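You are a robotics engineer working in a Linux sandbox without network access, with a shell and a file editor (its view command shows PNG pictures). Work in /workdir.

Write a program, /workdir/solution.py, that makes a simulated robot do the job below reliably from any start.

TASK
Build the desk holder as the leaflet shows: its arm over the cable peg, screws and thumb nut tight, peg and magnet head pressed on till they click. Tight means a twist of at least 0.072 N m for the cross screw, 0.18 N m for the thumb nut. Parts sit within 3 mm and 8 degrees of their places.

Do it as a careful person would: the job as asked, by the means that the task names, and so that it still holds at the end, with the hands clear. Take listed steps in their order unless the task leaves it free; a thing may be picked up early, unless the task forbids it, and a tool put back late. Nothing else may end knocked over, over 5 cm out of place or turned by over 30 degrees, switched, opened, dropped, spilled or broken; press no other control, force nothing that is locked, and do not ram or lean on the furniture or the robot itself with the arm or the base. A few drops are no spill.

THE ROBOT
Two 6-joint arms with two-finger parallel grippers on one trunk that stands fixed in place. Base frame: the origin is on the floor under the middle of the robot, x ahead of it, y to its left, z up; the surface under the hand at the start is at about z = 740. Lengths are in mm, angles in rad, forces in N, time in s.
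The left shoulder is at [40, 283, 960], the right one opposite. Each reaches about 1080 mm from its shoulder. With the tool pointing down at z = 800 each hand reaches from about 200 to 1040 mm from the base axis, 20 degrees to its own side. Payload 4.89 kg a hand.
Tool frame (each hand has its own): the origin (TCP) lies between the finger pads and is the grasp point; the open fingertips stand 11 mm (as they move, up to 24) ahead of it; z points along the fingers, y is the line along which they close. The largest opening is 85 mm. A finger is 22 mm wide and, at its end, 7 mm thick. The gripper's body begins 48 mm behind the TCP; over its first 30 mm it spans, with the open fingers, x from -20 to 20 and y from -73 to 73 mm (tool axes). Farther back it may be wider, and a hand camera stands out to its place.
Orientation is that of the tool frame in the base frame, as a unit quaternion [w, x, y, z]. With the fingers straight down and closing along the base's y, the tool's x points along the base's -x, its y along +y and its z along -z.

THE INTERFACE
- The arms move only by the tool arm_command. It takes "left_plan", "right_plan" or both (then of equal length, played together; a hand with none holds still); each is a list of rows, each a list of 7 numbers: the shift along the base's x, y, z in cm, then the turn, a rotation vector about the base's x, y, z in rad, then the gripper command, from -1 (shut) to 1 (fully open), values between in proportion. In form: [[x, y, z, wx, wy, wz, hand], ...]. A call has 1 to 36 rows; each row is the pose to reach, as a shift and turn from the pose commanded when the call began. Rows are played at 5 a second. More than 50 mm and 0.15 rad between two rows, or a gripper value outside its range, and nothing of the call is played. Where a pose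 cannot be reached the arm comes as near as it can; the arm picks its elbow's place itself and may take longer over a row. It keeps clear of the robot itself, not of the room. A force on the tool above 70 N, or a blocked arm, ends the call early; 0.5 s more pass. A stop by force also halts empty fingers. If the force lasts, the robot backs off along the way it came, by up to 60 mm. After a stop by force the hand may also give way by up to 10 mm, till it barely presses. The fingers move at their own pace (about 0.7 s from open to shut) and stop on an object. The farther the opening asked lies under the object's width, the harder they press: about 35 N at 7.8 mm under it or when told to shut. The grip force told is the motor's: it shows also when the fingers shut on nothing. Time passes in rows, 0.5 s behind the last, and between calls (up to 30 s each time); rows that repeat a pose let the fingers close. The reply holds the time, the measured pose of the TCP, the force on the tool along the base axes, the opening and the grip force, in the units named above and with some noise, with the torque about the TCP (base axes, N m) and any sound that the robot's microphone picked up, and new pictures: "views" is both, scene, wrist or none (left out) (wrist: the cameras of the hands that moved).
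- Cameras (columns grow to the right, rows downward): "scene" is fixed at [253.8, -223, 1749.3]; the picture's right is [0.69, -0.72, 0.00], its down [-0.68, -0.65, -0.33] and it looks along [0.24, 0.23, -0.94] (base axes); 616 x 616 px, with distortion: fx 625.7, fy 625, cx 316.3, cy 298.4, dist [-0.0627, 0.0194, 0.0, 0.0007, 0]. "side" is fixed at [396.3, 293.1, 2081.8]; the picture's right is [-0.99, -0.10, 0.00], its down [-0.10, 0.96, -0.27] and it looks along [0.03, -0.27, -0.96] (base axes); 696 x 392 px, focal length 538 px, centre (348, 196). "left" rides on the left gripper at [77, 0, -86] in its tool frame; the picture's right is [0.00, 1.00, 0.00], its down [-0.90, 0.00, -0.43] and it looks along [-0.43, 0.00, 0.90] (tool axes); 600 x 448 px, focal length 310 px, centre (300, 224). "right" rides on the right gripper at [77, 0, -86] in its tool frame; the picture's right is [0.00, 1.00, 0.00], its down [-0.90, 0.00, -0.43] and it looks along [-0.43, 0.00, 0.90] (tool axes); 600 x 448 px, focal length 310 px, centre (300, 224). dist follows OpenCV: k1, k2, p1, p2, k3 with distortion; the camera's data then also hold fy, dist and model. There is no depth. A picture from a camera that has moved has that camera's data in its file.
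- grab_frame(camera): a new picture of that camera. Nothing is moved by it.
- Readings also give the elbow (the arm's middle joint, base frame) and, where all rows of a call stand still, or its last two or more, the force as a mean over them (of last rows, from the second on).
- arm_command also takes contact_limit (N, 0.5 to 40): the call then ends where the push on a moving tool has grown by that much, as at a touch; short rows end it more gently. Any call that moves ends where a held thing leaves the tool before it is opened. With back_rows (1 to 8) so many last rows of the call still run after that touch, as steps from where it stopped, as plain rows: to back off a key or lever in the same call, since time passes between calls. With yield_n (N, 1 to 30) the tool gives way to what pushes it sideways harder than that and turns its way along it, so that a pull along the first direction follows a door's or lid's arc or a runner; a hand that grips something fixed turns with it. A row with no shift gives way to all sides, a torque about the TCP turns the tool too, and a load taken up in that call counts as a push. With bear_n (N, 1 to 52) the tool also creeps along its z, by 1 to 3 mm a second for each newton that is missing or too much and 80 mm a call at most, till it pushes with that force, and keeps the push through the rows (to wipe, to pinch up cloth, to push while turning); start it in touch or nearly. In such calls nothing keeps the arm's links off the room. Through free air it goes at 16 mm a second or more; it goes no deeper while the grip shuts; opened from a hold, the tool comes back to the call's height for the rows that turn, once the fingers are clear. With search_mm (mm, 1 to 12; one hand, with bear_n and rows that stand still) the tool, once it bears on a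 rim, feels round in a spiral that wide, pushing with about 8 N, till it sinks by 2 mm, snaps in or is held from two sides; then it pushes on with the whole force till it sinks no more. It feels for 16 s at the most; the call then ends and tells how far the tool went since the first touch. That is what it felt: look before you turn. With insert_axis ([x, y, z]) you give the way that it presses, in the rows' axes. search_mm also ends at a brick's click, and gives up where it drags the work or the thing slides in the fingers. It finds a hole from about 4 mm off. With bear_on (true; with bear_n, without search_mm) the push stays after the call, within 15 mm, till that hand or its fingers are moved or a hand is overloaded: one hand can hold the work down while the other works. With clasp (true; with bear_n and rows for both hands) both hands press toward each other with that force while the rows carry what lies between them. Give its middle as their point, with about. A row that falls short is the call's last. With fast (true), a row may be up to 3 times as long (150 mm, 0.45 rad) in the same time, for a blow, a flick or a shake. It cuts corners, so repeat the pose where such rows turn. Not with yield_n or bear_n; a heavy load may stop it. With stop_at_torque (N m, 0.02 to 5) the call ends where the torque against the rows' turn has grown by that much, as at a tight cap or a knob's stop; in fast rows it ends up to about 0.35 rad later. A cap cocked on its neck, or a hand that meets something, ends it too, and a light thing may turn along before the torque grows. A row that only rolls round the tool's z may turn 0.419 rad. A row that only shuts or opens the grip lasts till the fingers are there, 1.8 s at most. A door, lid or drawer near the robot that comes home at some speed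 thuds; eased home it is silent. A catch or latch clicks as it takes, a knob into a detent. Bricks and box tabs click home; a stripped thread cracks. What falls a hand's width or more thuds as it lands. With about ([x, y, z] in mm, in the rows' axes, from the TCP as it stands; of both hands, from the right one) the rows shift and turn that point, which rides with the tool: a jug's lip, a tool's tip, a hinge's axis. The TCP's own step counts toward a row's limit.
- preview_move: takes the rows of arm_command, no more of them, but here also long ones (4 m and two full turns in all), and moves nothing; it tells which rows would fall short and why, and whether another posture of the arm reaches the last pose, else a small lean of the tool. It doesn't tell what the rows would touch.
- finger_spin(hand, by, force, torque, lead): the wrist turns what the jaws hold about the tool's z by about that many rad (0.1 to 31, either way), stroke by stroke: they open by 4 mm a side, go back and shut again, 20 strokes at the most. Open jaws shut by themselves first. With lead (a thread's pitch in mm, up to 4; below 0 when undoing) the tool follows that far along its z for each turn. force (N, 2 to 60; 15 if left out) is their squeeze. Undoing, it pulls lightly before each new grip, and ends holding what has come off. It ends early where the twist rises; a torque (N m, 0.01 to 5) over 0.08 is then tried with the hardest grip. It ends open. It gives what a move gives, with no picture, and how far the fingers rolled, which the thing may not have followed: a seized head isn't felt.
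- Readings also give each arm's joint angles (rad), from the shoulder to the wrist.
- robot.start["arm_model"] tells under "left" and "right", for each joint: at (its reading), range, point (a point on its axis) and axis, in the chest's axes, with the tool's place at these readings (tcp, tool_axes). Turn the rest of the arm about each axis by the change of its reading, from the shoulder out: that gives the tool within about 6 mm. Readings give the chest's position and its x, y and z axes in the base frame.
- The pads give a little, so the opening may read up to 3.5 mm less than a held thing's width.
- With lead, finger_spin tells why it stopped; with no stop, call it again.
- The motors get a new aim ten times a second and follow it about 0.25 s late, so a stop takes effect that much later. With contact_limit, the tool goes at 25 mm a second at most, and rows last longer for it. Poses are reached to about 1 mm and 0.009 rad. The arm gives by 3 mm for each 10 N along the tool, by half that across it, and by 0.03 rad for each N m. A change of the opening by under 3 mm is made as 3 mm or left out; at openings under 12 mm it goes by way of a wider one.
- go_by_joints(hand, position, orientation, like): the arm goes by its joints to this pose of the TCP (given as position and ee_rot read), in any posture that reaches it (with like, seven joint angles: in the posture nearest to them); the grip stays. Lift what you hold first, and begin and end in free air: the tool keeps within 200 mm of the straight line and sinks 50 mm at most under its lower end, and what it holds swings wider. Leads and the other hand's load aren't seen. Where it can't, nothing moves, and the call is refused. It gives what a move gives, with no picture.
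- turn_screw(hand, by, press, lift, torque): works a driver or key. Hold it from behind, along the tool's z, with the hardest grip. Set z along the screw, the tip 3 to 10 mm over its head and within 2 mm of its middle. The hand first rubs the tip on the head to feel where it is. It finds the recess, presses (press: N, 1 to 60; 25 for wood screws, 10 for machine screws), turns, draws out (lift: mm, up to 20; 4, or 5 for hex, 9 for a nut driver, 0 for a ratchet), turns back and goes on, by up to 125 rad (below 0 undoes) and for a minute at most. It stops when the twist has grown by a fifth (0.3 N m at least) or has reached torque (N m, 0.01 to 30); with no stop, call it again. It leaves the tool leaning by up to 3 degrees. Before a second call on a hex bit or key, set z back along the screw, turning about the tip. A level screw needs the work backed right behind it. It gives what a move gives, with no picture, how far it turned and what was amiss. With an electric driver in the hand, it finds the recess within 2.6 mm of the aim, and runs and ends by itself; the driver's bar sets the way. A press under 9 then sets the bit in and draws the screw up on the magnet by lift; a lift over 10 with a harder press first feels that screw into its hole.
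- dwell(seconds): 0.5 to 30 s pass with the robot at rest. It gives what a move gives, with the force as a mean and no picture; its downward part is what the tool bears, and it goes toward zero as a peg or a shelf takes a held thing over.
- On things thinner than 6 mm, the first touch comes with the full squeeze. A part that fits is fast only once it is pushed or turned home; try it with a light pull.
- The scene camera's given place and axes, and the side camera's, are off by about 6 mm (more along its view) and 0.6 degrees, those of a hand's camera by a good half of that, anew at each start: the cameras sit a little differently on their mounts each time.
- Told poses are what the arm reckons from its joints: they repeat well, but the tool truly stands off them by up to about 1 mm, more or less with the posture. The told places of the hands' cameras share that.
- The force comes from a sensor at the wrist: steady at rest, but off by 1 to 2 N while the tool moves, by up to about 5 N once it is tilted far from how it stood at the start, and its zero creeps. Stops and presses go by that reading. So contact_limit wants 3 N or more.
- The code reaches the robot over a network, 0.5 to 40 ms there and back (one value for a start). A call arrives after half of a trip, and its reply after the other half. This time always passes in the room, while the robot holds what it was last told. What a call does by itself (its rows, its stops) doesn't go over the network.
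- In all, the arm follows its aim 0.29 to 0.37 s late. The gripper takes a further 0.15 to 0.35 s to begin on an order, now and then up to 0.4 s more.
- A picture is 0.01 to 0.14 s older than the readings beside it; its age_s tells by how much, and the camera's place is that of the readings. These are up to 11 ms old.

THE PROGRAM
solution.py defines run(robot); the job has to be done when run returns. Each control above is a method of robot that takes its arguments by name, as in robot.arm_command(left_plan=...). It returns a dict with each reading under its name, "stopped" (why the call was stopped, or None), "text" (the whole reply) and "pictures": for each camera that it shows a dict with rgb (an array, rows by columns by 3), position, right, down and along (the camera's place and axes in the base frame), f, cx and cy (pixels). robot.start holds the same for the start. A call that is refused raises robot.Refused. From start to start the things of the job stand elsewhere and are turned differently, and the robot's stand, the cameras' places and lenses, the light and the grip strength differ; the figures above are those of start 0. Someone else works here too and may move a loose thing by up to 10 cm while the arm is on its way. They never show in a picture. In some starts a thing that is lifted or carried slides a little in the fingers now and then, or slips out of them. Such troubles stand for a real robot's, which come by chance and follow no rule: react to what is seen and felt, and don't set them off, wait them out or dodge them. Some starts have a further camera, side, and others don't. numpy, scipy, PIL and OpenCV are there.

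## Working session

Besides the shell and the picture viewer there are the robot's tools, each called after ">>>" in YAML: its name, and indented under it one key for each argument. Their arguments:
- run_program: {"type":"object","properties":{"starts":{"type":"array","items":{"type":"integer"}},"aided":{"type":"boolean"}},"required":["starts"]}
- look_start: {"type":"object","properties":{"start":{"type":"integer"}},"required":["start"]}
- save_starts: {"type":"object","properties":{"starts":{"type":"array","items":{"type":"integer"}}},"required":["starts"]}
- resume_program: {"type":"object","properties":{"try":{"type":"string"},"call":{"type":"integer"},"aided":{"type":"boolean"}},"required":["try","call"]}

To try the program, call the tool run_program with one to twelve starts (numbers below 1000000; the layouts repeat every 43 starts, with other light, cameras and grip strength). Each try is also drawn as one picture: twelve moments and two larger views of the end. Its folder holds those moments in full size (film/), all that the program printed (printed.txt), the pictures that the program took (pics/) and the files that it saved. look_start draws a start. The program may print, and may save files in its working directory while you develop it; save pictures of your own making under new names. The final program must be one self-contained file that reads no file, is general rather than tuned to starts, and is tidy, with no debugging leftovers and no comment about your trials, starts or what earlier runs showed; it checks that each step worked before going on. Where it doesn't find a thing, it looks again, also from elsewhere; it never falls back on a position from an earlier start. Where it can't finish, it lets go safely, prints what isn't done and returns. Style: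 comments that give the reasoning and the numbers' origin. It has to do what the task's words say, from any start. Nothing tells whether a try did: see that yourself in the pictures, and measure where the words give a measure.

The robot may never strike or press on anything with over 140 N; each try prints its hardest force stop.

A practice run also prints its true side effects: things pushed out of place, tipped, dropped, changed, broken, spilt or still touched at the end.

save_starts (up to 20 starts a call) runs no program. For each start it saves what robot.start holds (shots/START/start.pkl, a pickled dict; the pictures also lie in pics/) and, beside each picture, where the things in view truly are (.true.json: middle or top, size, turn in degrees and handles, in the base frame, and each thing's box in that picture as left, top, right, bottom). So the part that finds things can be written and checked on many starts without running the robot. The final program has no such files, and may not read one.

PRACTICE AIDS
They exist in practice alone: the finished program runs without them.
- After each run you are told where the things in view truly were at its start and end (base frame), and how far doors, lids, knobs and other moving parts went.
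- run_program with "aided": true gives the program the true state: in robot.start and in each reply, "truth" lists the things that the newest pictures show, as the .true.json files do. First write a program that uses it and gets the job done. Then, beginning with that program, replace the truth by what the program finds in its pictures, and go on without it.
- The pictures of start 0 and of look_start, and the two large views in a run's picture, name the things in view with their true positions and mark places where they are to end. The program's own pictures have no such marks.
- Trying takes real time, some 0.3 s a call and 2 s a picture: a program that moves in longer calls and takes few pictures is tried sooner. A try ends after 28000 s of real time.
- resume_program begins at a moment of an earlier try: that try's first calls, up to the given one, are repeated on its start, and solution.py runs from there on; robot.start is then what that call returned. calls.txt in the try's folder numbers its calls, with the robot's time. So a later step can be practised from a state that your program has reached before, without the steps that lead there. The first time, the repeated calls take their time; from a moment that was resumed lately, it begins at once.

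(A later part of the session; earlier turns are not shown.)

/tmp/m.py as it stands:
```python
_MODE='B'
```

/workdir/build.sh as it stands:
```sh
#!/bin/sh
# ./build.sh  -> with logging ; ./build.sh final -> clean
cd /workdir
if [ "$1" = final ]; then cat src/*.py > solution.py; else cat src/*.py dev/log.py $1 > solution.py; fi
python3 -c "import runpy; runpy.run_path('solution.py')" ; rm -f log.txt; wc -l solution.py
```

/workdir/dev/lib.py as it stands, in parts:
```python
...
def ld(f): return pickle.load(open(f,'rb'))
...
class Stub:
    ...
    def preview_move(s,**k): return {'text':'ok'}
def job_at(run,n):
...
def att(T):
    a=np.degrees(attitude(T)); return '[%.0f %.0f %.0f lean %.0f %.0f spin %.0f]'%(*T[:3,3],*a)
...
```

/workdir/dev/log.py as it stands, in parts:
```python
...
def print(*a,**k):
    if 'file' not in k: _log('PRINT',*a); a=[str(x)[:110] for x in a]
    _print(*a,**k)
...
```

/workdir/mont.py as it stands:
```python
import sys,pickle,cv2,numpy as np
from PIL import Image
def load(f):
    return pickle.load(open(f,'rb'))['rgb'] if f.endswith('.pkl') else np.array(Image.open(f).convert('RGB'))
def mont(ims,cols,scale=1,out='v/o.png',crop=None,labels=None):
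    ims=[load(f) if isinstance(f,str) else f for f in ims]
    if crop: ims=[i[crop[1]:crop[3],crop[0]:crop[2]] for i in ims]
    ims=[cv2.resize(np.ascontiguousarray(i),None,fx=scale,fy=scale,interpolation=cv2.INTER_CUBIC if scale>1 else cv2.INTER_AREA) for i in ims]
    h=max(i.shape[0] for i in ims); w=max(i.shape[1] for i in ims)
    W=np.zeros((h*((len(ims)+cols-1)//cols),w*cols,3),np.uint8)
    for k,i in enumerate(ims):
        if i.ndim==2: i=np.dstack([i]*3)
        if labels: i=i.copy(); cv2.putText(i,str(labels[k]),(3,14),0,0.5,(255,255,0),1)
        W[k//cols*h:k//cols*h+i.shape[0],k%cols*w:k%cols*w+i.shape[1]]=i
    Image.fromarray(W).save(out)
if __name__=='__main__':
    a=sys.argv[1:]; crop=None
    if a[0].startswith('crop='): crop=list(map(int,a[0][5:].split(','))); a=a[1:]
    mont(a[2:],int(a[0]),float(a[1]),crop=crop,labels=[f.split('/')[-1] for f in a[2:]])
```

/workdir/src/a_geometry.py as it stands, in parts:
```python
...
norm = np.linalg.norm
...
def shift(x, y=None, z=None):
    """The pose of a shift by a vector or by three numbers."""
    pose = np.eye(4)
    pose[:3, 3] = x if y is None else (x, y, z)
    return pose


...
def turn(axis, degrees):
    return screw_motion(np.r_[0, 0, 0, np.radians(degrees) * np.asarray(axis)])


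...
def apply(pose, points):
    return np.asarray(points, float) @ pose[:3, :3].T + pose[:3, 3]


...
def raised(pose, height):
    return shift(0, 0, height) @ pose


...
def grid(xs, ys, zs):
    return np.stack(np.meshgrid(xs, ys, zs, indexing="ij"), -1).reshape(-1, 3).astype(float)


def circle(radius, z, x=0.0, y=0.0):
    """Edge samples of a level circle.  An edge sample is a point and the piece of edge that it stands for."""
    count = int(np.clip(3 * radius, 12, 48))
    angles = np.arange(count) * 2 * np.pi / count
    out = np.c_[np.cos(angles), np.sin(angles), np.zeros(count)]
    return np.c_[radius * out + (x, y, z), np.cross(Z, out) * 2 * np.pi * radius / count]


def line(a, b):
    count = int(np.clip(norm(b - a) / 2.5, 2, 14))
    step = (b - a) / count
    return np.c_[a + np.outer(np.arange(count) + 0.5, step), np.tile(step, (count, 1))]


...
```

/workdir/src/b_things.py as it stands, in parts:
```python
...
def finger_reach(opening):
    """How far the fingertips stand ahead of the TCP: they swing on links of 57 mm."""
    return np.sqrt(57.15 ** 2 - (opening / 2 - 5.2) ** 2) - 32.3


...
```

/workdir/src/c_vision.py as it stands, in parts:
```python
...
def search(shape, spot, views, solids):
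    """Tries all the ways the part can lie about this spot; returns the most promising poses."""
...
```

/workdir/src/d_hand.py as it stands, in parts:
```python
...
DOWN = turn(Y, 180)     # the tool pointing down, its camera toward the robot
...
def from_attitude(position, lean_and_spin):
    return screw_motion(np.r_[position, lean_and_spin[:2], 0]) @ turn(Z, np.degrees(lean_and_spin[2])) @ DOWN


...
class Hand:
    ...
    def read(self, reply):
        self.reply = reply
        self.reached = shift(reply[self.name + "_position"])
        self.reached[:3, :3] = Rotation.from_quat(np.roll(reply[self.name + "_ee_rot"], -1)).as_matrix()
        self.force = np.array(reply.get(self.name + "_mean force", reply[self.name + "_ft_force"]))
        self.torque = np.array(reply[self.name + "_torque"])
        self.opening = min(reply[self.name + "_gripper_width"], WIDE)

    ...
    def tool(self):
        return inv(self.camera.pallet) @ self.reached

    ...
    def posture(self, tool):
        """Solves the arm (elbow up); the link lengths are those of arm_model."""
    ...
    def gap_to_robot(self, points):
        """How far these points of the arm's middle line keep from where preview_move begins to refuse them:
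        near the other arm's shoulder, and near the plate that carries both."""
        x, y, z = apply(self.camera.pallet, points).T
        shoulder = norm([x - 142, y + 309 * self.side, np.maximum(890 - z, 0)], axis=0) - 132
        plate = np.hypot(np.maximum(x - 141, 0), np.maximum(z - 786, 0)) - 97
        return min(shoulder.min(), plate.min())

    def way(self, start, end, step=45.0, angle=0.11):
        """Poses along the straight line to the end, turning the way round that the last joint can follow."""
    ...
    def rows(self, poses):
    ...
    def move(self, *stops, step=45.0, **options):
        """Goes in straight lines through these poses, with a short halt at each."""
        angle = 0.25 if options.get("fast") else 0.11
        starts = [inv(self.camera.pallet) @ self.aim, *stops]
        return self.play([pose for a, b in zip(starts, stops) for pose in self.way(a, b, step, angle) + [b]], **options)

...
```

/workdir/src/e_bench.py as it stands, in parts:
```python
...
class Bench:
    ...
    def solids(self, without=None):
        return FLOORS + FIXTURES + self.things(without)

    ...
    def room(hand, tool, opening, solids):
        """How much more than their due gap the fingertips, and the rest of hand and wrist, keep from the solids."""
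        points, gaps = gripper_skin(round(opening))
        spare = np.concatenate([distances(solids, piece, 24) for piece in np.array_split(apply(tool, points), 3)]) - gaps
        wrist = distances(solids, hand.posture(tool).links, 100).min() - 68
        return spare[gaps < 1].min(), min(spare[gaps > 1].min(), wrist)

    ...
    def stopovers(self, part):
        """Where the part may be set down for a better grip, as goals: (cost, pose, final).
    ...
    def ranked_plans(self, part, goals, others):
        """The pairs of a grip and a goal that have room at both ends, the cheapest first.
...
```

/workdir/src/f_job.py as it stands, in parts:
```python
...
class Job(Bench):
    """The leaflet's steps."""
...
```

View /workdir/runs/025_start36/film.png

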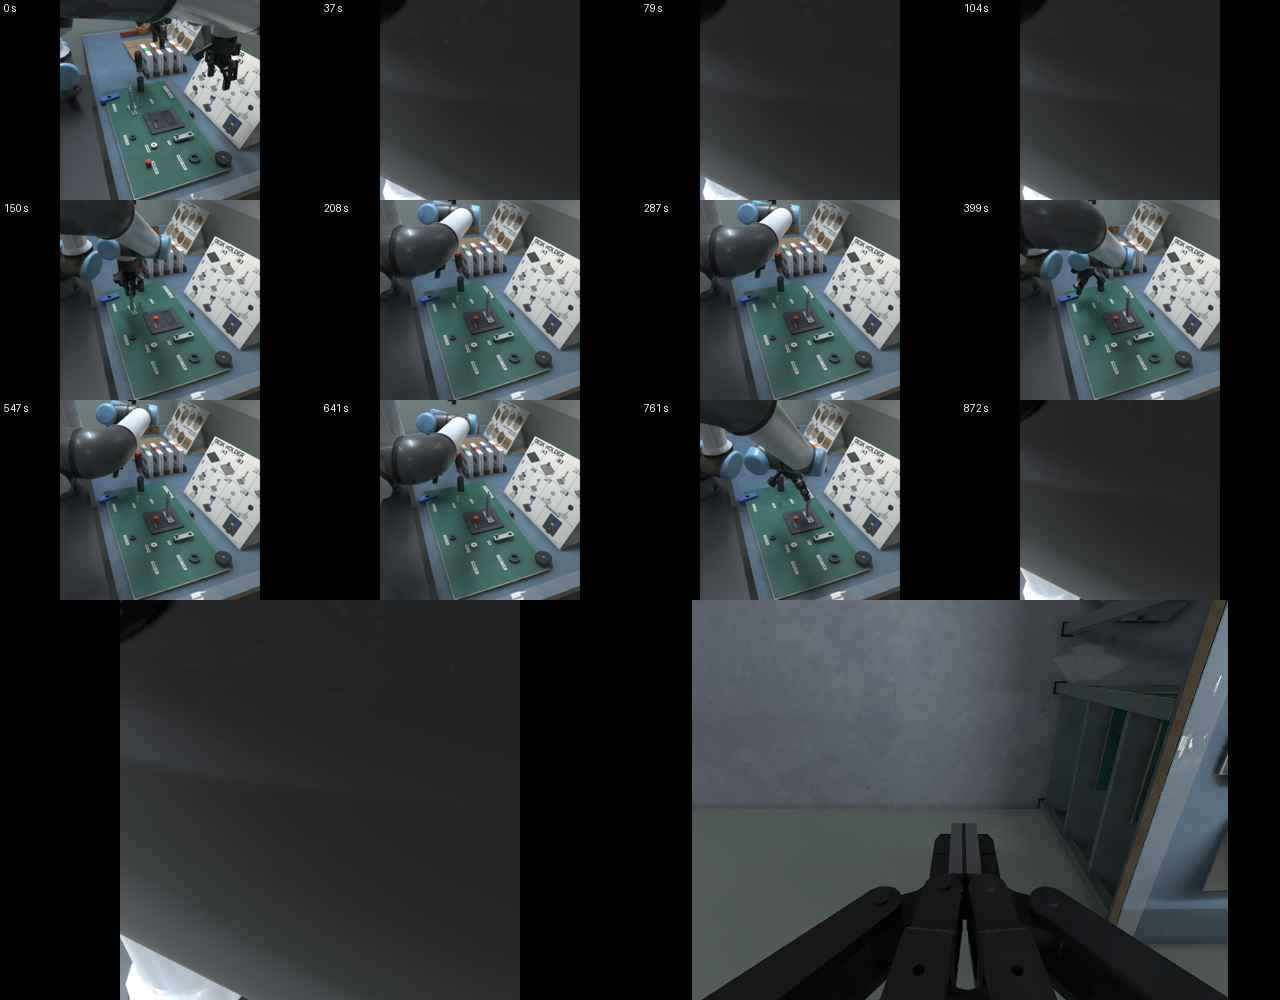

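```bash
cd /workdir && sed -n '/311 plan/,$p' runs/025_start15/log.txt | head -12 | cut -c1-220; grep preview runs/025_start36/log.txt | sed -n '1,400p' | cut -c18-150 | sed 's/.*short: //' | cut -c1-100| sort | uniq -c | sort -rn | head -5; cat > /tmp/t8.py <<'E'
exec(open('/workdir/dev/lib.py').read())
j,v=job_at('runs/025_start36',27); j.cover.pose=job_at('runs/025_start36',28)[0].cover.pose; p=j.cover
print(att(j.hand.tool),v.camera.pallet[:3,3])
others=j.solids(p); seats=[(0, raised(p.place, p.drop) @ spin, True) for spin in p.shape.spins]
seen={}
for k,x in enumerate(j.ranked_plans(p,seats+j.stopovers(p),others)):
    t=x.pose@x.hold; key=(x.hand.name,att(t).split('lean')[1])
    if key not in seen:
        seen[key]=1; h=x.hand; g=[h.gap_to_robot(np.vstack([h.posture(raised(t,u)).links,apply(raised(t,u),grid([0],[0],(-80,-160)))])) for u in (0,130)]
        print(k,h.name,att(t),att(x.goal@x.hold),x.final,np.round(g),round(h.posture(t).strain))
E
python3 /tmp/t8.py
```

```text
  311 plan [arm] -> None v43
  322 PRINT Starting over with setting the arm on: there is no room to grip the arm
  327 inspect [arm] -> mid(-110.0 -4.7 12.0 t90.0 y-5.3) s0.48 v45 true(-110 -6 13 t90)
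  327 plan [arm] -> None v45
  339 PRINT Starting over with setting the arm on: there is no room to grip the arm
  344 inspect [arm] -> mid(-110.2 -4.7 12.0 t90.0 y-5.7) s0.55 v47 true(-110 -6 13 t90)
  344 plan [arm] -> None v47
  356 PRINT Starting over with setting the arm on: there is no room to grip the arm
  361 inspect [arm] -> mid(-111.4 -11.5 11.2 t97.0 y-7.0) s0.54 v49 true(-111 -9 10 t111)
  361 plan [arm] -> None v49
  372 PRINT Starting over with setting the arm on: there is no room to grip the arm
  377 inspect [arm] -> None v51 true(-110 -5 12 t90)
     49 row 1, 2, 3, 4, 5, 6, 7, 8 (row 1: the arm would meet the other arm; short by 2.0 mm and 0.175 rad; 
     40 row 1, 2, 3, 4, 5, 6, 7, 8 (row 1: the arm would meet the other arm; short by 2.0 mm and 0.192 rad; 
     26 row 1, 2, 3, 4, 5, 6, 7, 8 (row 1: the arm would meet the other arm; short by 2.0 mm and 0.157 rad; 
     22 row 1, 2, 3, 4, 5, 6, 7, 8 (row 1: the arm would meet the other arm; short by 2.0 mm and 0.209 rad; 
     21 row 1, 2, 3, 4, 5, 6, 7, 8 (row 1: the arm would meet the other arm; short by 1.0 mm and 0.122 rad; 
[-117 243 129 lean -10 18 spin -150] [384.15 119.79 751.8 ]
0 right [-118 234 29 lean -4 18 spin 12] [-102 100 29 lean 9 16 spin -30] False [21. 21.] 16
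1 right [-101 238 30 lean -2 12 spin 12] [-83 110 30 lean 0 12 spin 0] False [14. 14.] 18
286 right [-136 231 31 lean -4 18 spin -168] [121 148 31 lean 16 9 spin 120] False [5. 5.] 24
439 right [-153 227 28 lean -5 24 spin -168] [112 163 28 lean 22 12 spin 120] False [ 4. -1.] 25
472 right [-153 227 28 lean -5 24 spin 12] [107 158 28 lean 13 22 spin -30] False [ 4. -1.] 22
```

```bash
cd /workdir && cat > /tmp/x.py <<'E'
exec(open('/workdir/dev/lib.py').read())
j,v=job_at('runs/025_start36',28)
open('/tmp/m.py','w').write('''
def run(robot):
    j=Job(robot); P=np.array(%r); j.cover.pose=np.array(%r); out=[]
    for h in j.hands: h.camera.pallet=P
    R,L=j.hands
    R.move(raised(R.tool,380-R.tool[2,3]))
    rng=np.random.default_rng(0)
    for h in (R,L):
        h.jaw=49
        h.move(shift(80,0,380)@DOWN); seen=set()
        tools=[]
        for x in (-33,0,33):
            for spin in (0,180):
                for lean in (-35,-25,-18,-12,-6,0,6,12,18,25,35):
                    tools.append(j.cover.pose@shift(x,0,9)@turn(Z,spin)@turn(Y,lean)@DOWN@shift(0,0,2.5-finger_reach(35)))
        for k in range(700):
            tools.append(from_attitude((rng.uniform(-170,-40),rng.uniform(40,330),rng.choice([30,30,100,160,260])),np.r_[rng.normal(size=2)*.25,rng.uniform(-3.14,3.14)]))
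        for t in tools:
            poses=h.way(h.tool,shift((h.tool-t)[:3,3])@t,1000,1.5)+[t]
            try: text=robot.preview_move(**{h.name+'_plan':h.rows(poses)})['text']
            except robot.Refused as e: text='refused'
            out.append((h.name,t,len(poses),text))
        h.move(h.parking)
    _pk.dump(out,open('prev.pkl','wb'))
'''%(v.camera.pallet.tolist(),j.cover.pose.tolist()))
E
python3 /tmp/x.py; ./build.sh /tmp/m.py; sed -n 141,143p runs/025_start36/calls.txt | cut -c1-100
```

```text
1973 solution.py
141 174.7 s arm_command
142 174.7 s grab_frame
143 175.6 s preview_move
```

>>> run_program:
  starts: [36]
  aided: true

```text
start 36: the program ran to its end; ended at 58 s after 1537 calls; force stops 0; side effects: none; picture: runs/026_start36/film.png
truly, at the start (base frame, mm): flanged column middle [325.0, 229.0, 815.0], turned -84.0 degrees; foot cover middle [247.0, 350.0, 759.0], turned 12.0 degrees; holder arm middle [460.0, -10.0, 773.0], turned -90.0 degrees; nylon washer middle [345.0, -10.0, 762.0], turned -90.0 degrees; cross screw middle [365.0, 290.0, 771.0], turned -90.0 degrees; cross screw middle [365.0, 240.0, 771.0], turned -90.0 degrees; thumb nut middle [552.0, 120.0, 753.0], turned -96.0 degrees; magnet head middle [541.0, -149.0, 761.0], turned 18.0 degrees; cable peg middle [302.0, -82.0, 764.0], turned -169.0 degrees; cross screwdriver middle [403.0, 378.0, 854.0], turned 81.0 degrees; desk holder leaflet middle [708.0, 95.0, 873.0], turned -86.0 degrees; green-sealed box middle [498.0, 585.0, 807.0], turned -90.0 degrees; red-sealed box middle [556.0, 583.0, 807.0], turned -90.0 degrees; weighted base middle [425.0, 120.0, 758.0], turned -90.0 degrees; blue-sealed box middle [614.0, 585.0, 807.0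], turned -90.0 degrees; desk holder pallet middle [385.0, 120.0, 781.0], turned -90.0 degrees
truly, at the end (base frame, mm): flanged column middle [325.0, 229.0, 815.0], turned -84.0 degrees; foot cover middle [247.0, 350.0, 759.0], turned 12.0 degrees; holder arm middle [460.0, -10.0, 773.0], turned -90.0 degrees; nylon washer middle [345.0, -10.0, 762.0], turned -90.0 degrees; cross screw middle [365.0, 290.0, 771.0], turned -90.0 degrees; cross screw middle [365.0, 240.0, 771.0], turned -90.0 degrees; thumb nut middle [552.0, 120.0, 753.0], turned -96.0 degrees; magnet head middle [541.0, -149.0, 761.0], turned 18.0 degrees; cable peg middle [302.0, -82.0, 764.0], turned -169.0 degrees; green-sealed box middle [498.0, 585.0, 807.0], turned -90.0 degrees; red-sealed box middle [556.0, 583.0, 807.0], turned -90.0 degrees; blue-sealed box middle [614.0, 585.0, 807.0], turned -90.0 degrees; cross screwdriver middle [403.0, 378.0, 854.0], turned 81.0 degrees; orange-sealed box middle [672.0, 583.0, 807.0], turned -90.0 degrees; ribbed foam stand middle [585.0, 585.0, 757.0], turned -90.0 degrees
truly, parts that move: export carton back bottom flap turns from 90 (shut) to 0 (open) degrees: 0 at the start, 0 to 0 on the way, 0 at the end
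```

```bash
cd /workdir && cat > dev/prev.py <<'E'
exec(open('/workdir/dev/lib.py').read())
import re,collections
j,v=job_at('runs/025_start36',28); HH={h.name:h for h in j.hands}
D=[]
for n,t,k,text in ld('runs/026_start36/prev.pkl'):
    m=re.search(r'short: row ([\d, ]+) \(row \d+: ([^;]*);',text)
    D.append((n,t,'ok' if not m else (m[2] if m[1]==str(k) else 'early '+m[2])))
E
cat > /tmp/t9.py <<'E'
exec(open('/workdir/dev/prev.py').read())
print(collections.Counter((n,r,HH[n].posture(t).strain<np.inf) for n,t,r in D))
others=j.solids(j.cover)
for n in HH:
    print(n); E=[d for d in D if d[0]==n][:66]
    for i in range(6): print(' '.join('%s%s%s'%(r[-3:],'+' if HH[n].posture(t).strain<np.inf else '-','r' if j.room(HH[n],t,42,others)[1]<0 else ' ') for _,t,r in E[i*11:i*11+11]), att(E[i*11+10][1]))
E
python3 /tmp/t9.py
```

```text
Counter({('right', 'the arm would meet the other arm', False): 282, ('left', "the arm would meet the robot's body", False): 250, ('left', 'ok', np.True_): 221, ('right', 'ok', np.True_): 210, ('left', 'ok', False): 208, ('right', 'ok', False): 127, ('right', 'the arm would meet the other arm', np.True_): 94, ('left', 'joint 6 at its end (1 is at the shoulder)', False): 74, ('right', 'joint 6 at its end (1 is at the shoulder)', False): 30, ('right', 'joint 6 at its end (1 is at the shoulder)', np.True_): 7, ('right', 'early joint 6 at its end (1 is at the shoulder)', False): 7, ('left', 'joint 6 at its end (1 is at the shoulder)', np.True_): 7, ('right', 'early joint 3 at its end (1 is at the shoulder)', False): 5, ('left', 'early joint 6 at its end (1 is at the shoulder)', False): 5, ('right', 'early joint 6 at its end (1 is at the shoulder)', np.True_): 3, ('right', 'early joint 3 at its end (1 is at the shoulder)', np.True_): 1, ('left',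 'early joint 6 at its end (1 is at the shoulder)', np.True_): 1})
right
arm-  arm-  arm-  arm-  arm-  arm-  arm-  arm-  ok-  arm-  arm+r [-158 226 26 lean -7 34 spin 12]
arm+r arm-  ok-  arm-  ok-  arm-  arm-  arm-  arm-  arm-  arm-  [-182 221 26 lean 7 -34 spin -168]
arm-  arm-  arm-  arm-  arm-  ok-  arm-  arm-  arm+  arm+r arm+r [-126 233 26 lean -7 34 spin 12]
arm+r arm+r arm+r arm-  arm-  ok-  arm-  arm-  arm-  arm-  arm-  [-150 228 26 lean 7 -34 spin -168]
arm-  arm-  arm-  arm-  ok-  arm-  arm-  arm+  arm+r arm+r arm+r [-94 239 26 lean -7 34 spin 12]
arm+r arm+r arm+r arm+r arm-r arm-  ok-  arm-  arm-  arm-  arm-  [-117 234 26 lean 7 -34 spin -168]
left
ody-  ody-  ody-  ody-  ody-  ody-  ody-  ody-  ody-  ok-  ok-r [-158 226 26 lean -7 34 spin 12]
er)-r er)-  er)-  er)-  er)-  ody-  ody-  ody-  ody-  ody-  ody-  [-182 221 26 lean 7 -34 spin -168]
ody-  ody-  ody-  ody-  ody-  ody-  ody-  ody-  ok-  ok-r ok+r [-126 233 26 lean -7 34 spin 12]
er)-r er)-r er)-r er)-  er)-  er)-  ody-  ody-  ody-  ody-  ody-  [-150 228 26 lean 7 -34 spin -168]
ody-  ody-  ody-  ody-  ody-  ody-  ody-  ok-  ok-r ok+r ok+r [-94 239 26 lean -7 34 spin 12]
er)-r er)-r er)-r er)-r er)-r er)-  ody-  ody-  ody-  ody-  ody-  [-117 234 26 lean 7 -34 spin -168]
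```

```bash
cd /workdir && cat > /tmp/t9.py <<'E'
exec(open('/workdir/dev/prev.py').read())
import matplotlib; matplotlib.use('Agg')
E
python3 /tmp/t9.py 2>&1 | tail -1; cat > /tmp/t9.py <<'E'
exec(open('/workdir/dev/prev.py').read())
P=v.camera.pallet; ims=[]
for n in HH:
    h=HH[n]; E=[(t,r) for m,t,r in D if m==n and 'joint' not in r]
    for name,f in (('wrist',lambda t:apply(t,(0,0,-242))),('knuckle',lambda t:h.posture(t).links[3]),('cam',lambda t:apply(t,(85,0,-100))),('body',lambda t:apply(t,(0,0,-100)))):
        im=np.full((400,330,3),255,np.uint8)
        for g in range(0,600,100): cv2.line(im,(g-60,0),(g-60,400),(200,)*3); cv2.line(im,(0,520-g),(400,520-g),(200,)*3)
        for t,r in E:
            x,y,z=apply(P,f(t)); cv2.circle(im,(int(x-60),int(520-y)),2,(0,160,0) if r=='ok' else (255,0,0),-1)
        cv2.putText(im,n+' '+name,(3,14),0,.5,(0,0,0)); ims.append(im)
mont(ims,4)
E
python3 /tmp/t9.py
```

```text
ModuleNotFoundError: No module named 'matplotlib'
```

View /workdir/v/o.png

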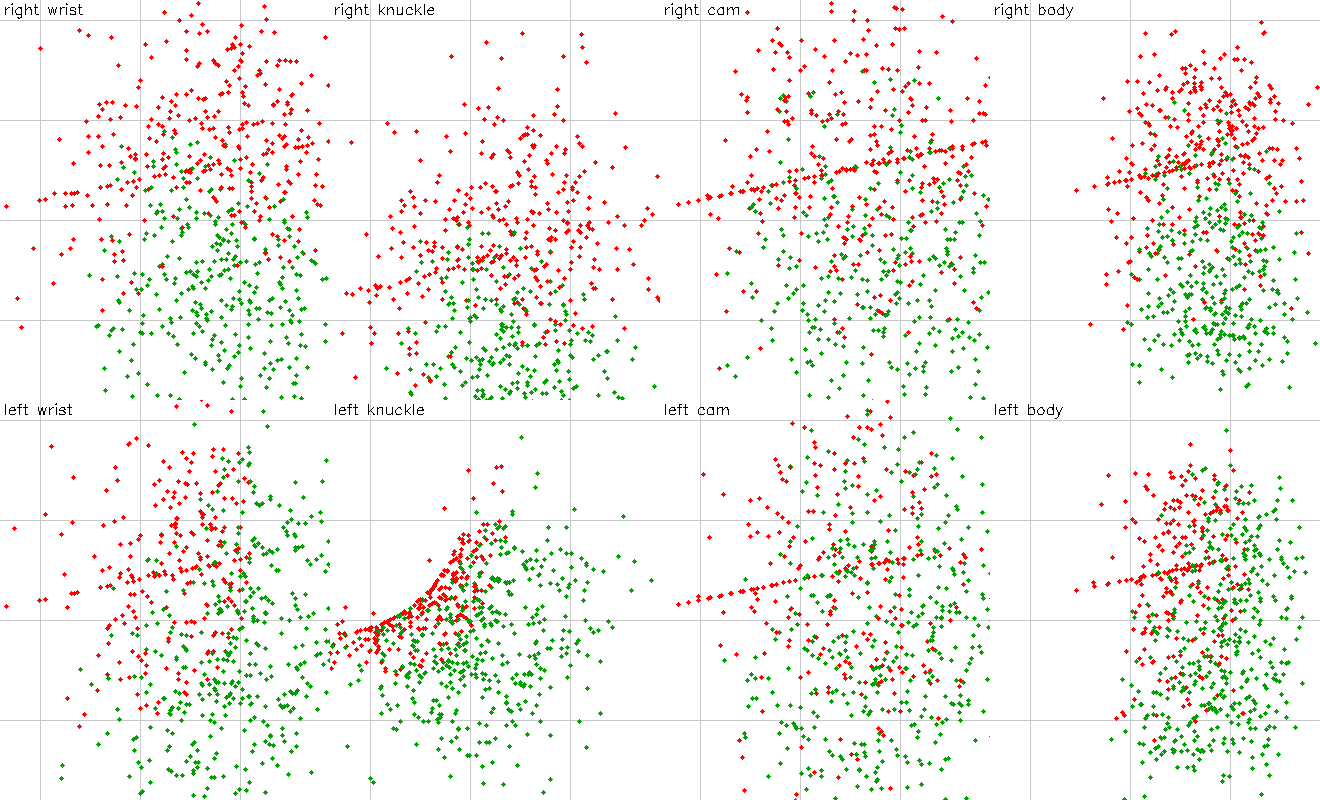

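```bash
cd /workdir && cat > /tmp/t9.py <<'E'
exec(open('/workdir/dev/prev.py').read())
from scipy.optimize import minimize
P=v.camera.pallet; h=HH['left']; E=[(t,r=='ok') for m,t,r in D if m=='left' and 'joint' not in r]
ok=np.array([o for _,o in E]); print(h.shoulder)
F={}
for nm,pt in (('tcp',(0,0,0)),('b80',(0,0,-80)),('b160',(0,0,-160)),('wrist',(0,0,-242)),('cam',(85,0,-100))): F[nm]=np.array([apply(P@t,pt) for t,_ in E])
F['kn']=np.array([apply(P,h.posture(t).links[3]) for t,_ in E]); F['fa']=np.array([apply(P,h.posture(t).links[7]) for t,_ in E])
R={k:norm((p-h.shoulder)[:,:2],axis=1) for k,p in F.items()}; R['span']=norm(F['fa']-h.shoulder,axis=1)
R['gap']=np.array([h.gap_to_robot(np.vstack([h.posture(t).links,apply(t,grid([0],[0],(-80,-160)))])) for t,_ in E])
for k,p in F.items(): R[k+'x']=p[:,0]; R[k+'3']=norm(p-h.shoulder,axis=1)
z=F['tcp'][:,2]
for lo,hi in ((700,800),(800,950),(950,1100),(0,2000)):
    s=(z>lo)&(z<hi); res=[]
    for a,b in itertools.combinations(R,2):
        A=np.percentile(R[a][s],range(0,80,2)); Bv=np.percentile(R[b][s],range(0,80,2))
        e=(((R[a][s][None,None]>A[:,None,None])&(R[b][s][None,None]>Bv[None,:,None]))!=ok[s]).sum(2); i,k=np.unravel_index(e.argmin(),e.shape)
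        res.append((int(e.min()),a,int(A[i]),b,int(Bv[k])))
    print(lo,s.sum(),ok[s].sum(),sorted(res)[:4])
for k in ('wrist','span','gap'): print(k,np.percentile(R[k][ok],(0,2,5,10,20)))
E
python3 /tmp/t9.py
```

```text
[ 60.1 419.9 959.9]
700 310 128 [(2, 'b160', 83, 'fa3', 146), (2, 'b160', 83, 'kn3', 198), (2, 'b160', 83, 'span', 146), (2, 'b1603', 91, 'fa3', 146)]
800 233 174 [(5, 'b1603', 224, 'fa3', 146), (5, 'b1603', 224, 'kn3', 196), (5, 'span', 146, 'b1603', 224), (7, 'b160', 199, 'kn3', 202)]
950 136 127 [(6, 'b80', 174, 'b160', 143), (6, 'b80', 174, 'b1603', 249), (6, 'b80', 174, 'b803', 209), (6, 'b80', 174, 'cam', 97)]
0 679 429 [(17, 'b1603', 227, 'fa3', 146), (17, 'span', 146, 'b1603', 227), (18, 'b1603', 227, 'kn3', 198), (18, 'span', 146, 'wrist3', 260)]
wrist [144.1  188.42 208.58 227.01 253.9 ]
span [147.17 152.22 162.94 171.94 195.03]
gap [-4.97 20.29 39.66 61.81 86.49]
```

```bash
cd /workdir && sed -i 's/    for h in (R,L):/    L.move(raised(L.tool,380-L.tool[2,3]),L.parking)\n    for h in (R,):/; s/range(700)/range(900)/; s/uniform(40,330)/uniform(90,330)/' /tmp/m.py && ./build.sh /tmp/m.py
```

```text
1974 solution.py
```

>>> run_program:
  starts: [36]
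  aided: true

```text
start 36: the program ran to its end; ended at 39 s after 970 calls; force stops 0; side effects: none; picture: runs/027_start36/film.png
truly, at the start (base frame, mm): flanged column middle [325.0, 229.0, 815.0], turned -84.0 degrees; foot cover middle [247.0, 350.0, 759.0], turned 12.0 degrees; holder arm middle [460.0, -10.0, 773.0], turned -90.0 degrees; nylon washer middle [345.0, -10.0, 762.0], turned -90.0 degrees; cross screw middle [365.0, 290.0, 771.0], turned -90.0 degrees; cross screw middle [365.0, 240.0, 771.0], turned -90.0 degrees; thumb nut middle [552.0, 120.0, 753.0], turned -96.0 degrees; magnet head middle [541.0, -149.0, 761.0], turned 18.0 degrees; cable peg middle [302.0, -82.0, 764.0], turned -169.0 degrees; cross screwdriver middle [403.0, 378.0, 854.0], turned 81.0 degrees; desk holder leaflet middle [708.0, 95.0, 873.0], turned -86.0 degrees; green-sealed box middle [498.0, 585.0, 807.0], turned -90.0 degrees; red-sealed box middle [556.0, 583.0, 807.0], turned -90.0 degrees; weighted base middle [425.0, 120.0, 758.0], turned -90.0 degrees; blue-sealed box middle [614.0, 585.0, 807.0], turned -90.0 degrees; desk holder pallet middle [385.0, 120.0, 781.0], turned -90.0 degrees
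truly, at the end (base frame, mm): flanged column middle [325.0, 229.0, 815.0], turned -84.0 degrees; foot cover middle [247.0, 350.0, 759.0], turned 12.0 degrees; holder arm middle [460.0, -10.0, 773.0], turned -90.0 degrees; nylon washer middle [345.0, -10.0, 762.0], turned -90.0 degrees; cross screw middle [365.0, 290.0, 771.0], turned -90.0 degrees; cross screw middle [365.0, 240.0, 771.0], turned -90.0 degrees; thumb nut middle [552.0, 120.0, 753.0], turned -96.0 degrees; magnet head middle [541.0, -149.0, 761.0], turned 18.0 degrees; cable peg middle [302.0, -82.0, 764.0], turned -169.0 degrees; green-sealed box middle [498.0, 585.0, 807.0], turned -90.0 degrees; red-sealed box middle [556.0, 583.0, 807.0], turned -90.0 degrees; blue-sealed box middle [614.0, 585.0, 807.0], turned -90.0 degrees; cross screwdriver middle [403.0, 378.0, 854.0], turned 81.0 degrees; orange-sealed box middle [672.0, 583.0, 807.0], turned -90.0 degrees; ribbed foam stand middle [585.0, 585.0, 757.0], turned -90.0 degrees
truly, parts that move: export carton back bottom flap turns from 90 (shut) to 0 (open) degrees: 0 at the start, 0 to 0 on the way, 0 at the end
```

```bash
cd /workdir && sed -i 's/026_start36/027_start36/' dev/prev.py && cat > /tmp/t9.py <<'E'
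exec(open('/workdir/dev/prev.py').read())
from scipy.optimize import minimize
print(collections.Counter((r[:24],bool(HH[n].posture(t).strain<np.inf)) for n,t,r in D))
others=j.solids(j.cover); h=HH['right']
for i in range(6): print(' '.join('%s%s%s'%(r[-3:],'+' if h.posture(t).strain<np.inf else '-','r' if j.room(h,t,42,others)[1]<0 else ' ') for _,t,r in D[i*11:i*11+11]))
P=v.camera.pallet; E=[(t,r=='ok') for m,t,r in D if 'joint' not in r]; ok=np.array([o for _,o in E])
pts=np.array([np.vstack([apply(P,h.posture(t).links),apply(P@t,[(0,0,-160),(0,0,-80),(85,0,-100),(-45,0,-100),(0,45,-50),(0,-45,-50)])]) for t,_ in E])
def gap(q):
    r=np.r_[np.full(8,q[3]),np.full(10,q[4]),q[5],q[6],q[7],q[8],q[9],q[9]]; up=np.maximum(pts[...,2]-960,0)
    return (norm([pts[...,0]-q[0]-q[10]*up/100,pts[...,1]-q[1]-q[11]*up/100,np.maximum(q[2]-pts[...,2],0)],axis=0)-r).min(1)
q=np.array([150,320,890,132,132,120,110,100,90,90,0,0.])
for _ in range(3): q=minimize(lambda q:np.logaddexp(0,np.clip(-gap(q)*(2*ok-1)/5,-9,4)).sum(),q,method='Powell').x
print(q,((gap(q)>0)!=ok).sum(),len(ok))
E
python3 /tmp/t9.py
```

```text
Counter({('the arm would meet the o', False): 446, ('ok', True): 271, ('ok', False): 75, ('joint 3 at its end (1 is', False): 58, ('joint 6 at its end (1 is', False): 50, ('the arm would meet the o', True): 36, ('early joint 6 at its end', False): 11, ('joint 6 at its end (1 is', True): 9, ('early joint 3 at its end', False): 7, ('early joint 6 at its end', True): 2, ('early joint 3 at its end', True): 1})
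arm-  arm-  arm-  arm-  arm-  arm-  arm-  arm-  arm-  arm-  arm+r
ok+r arm-  arm-  arm-  arm-  arm-  arm-  arm-  arm-  arm-  arm- 
arm-  arm-  arm-  arm-  arm-  arm-  arm-  arm-  arm+  arm+r ok+r
ok+r ok+r ok+r arm-  arm-  arm-  arm-  arm-  arm-  arm-  arm- 
arm-  arm-  arm-  arm-  arm-  arm-  arm-  arm+  arm+r ok+r ok+r
ok+r ok+r ok+r ok+r arm-r arm-  arm-  arm-  arm-  arm-  arm- 
[151.52 334.6  956.15 142.93 132.   137.1  110.   105.26 106.82 117.27 -19.52   1.12] 24 828
```

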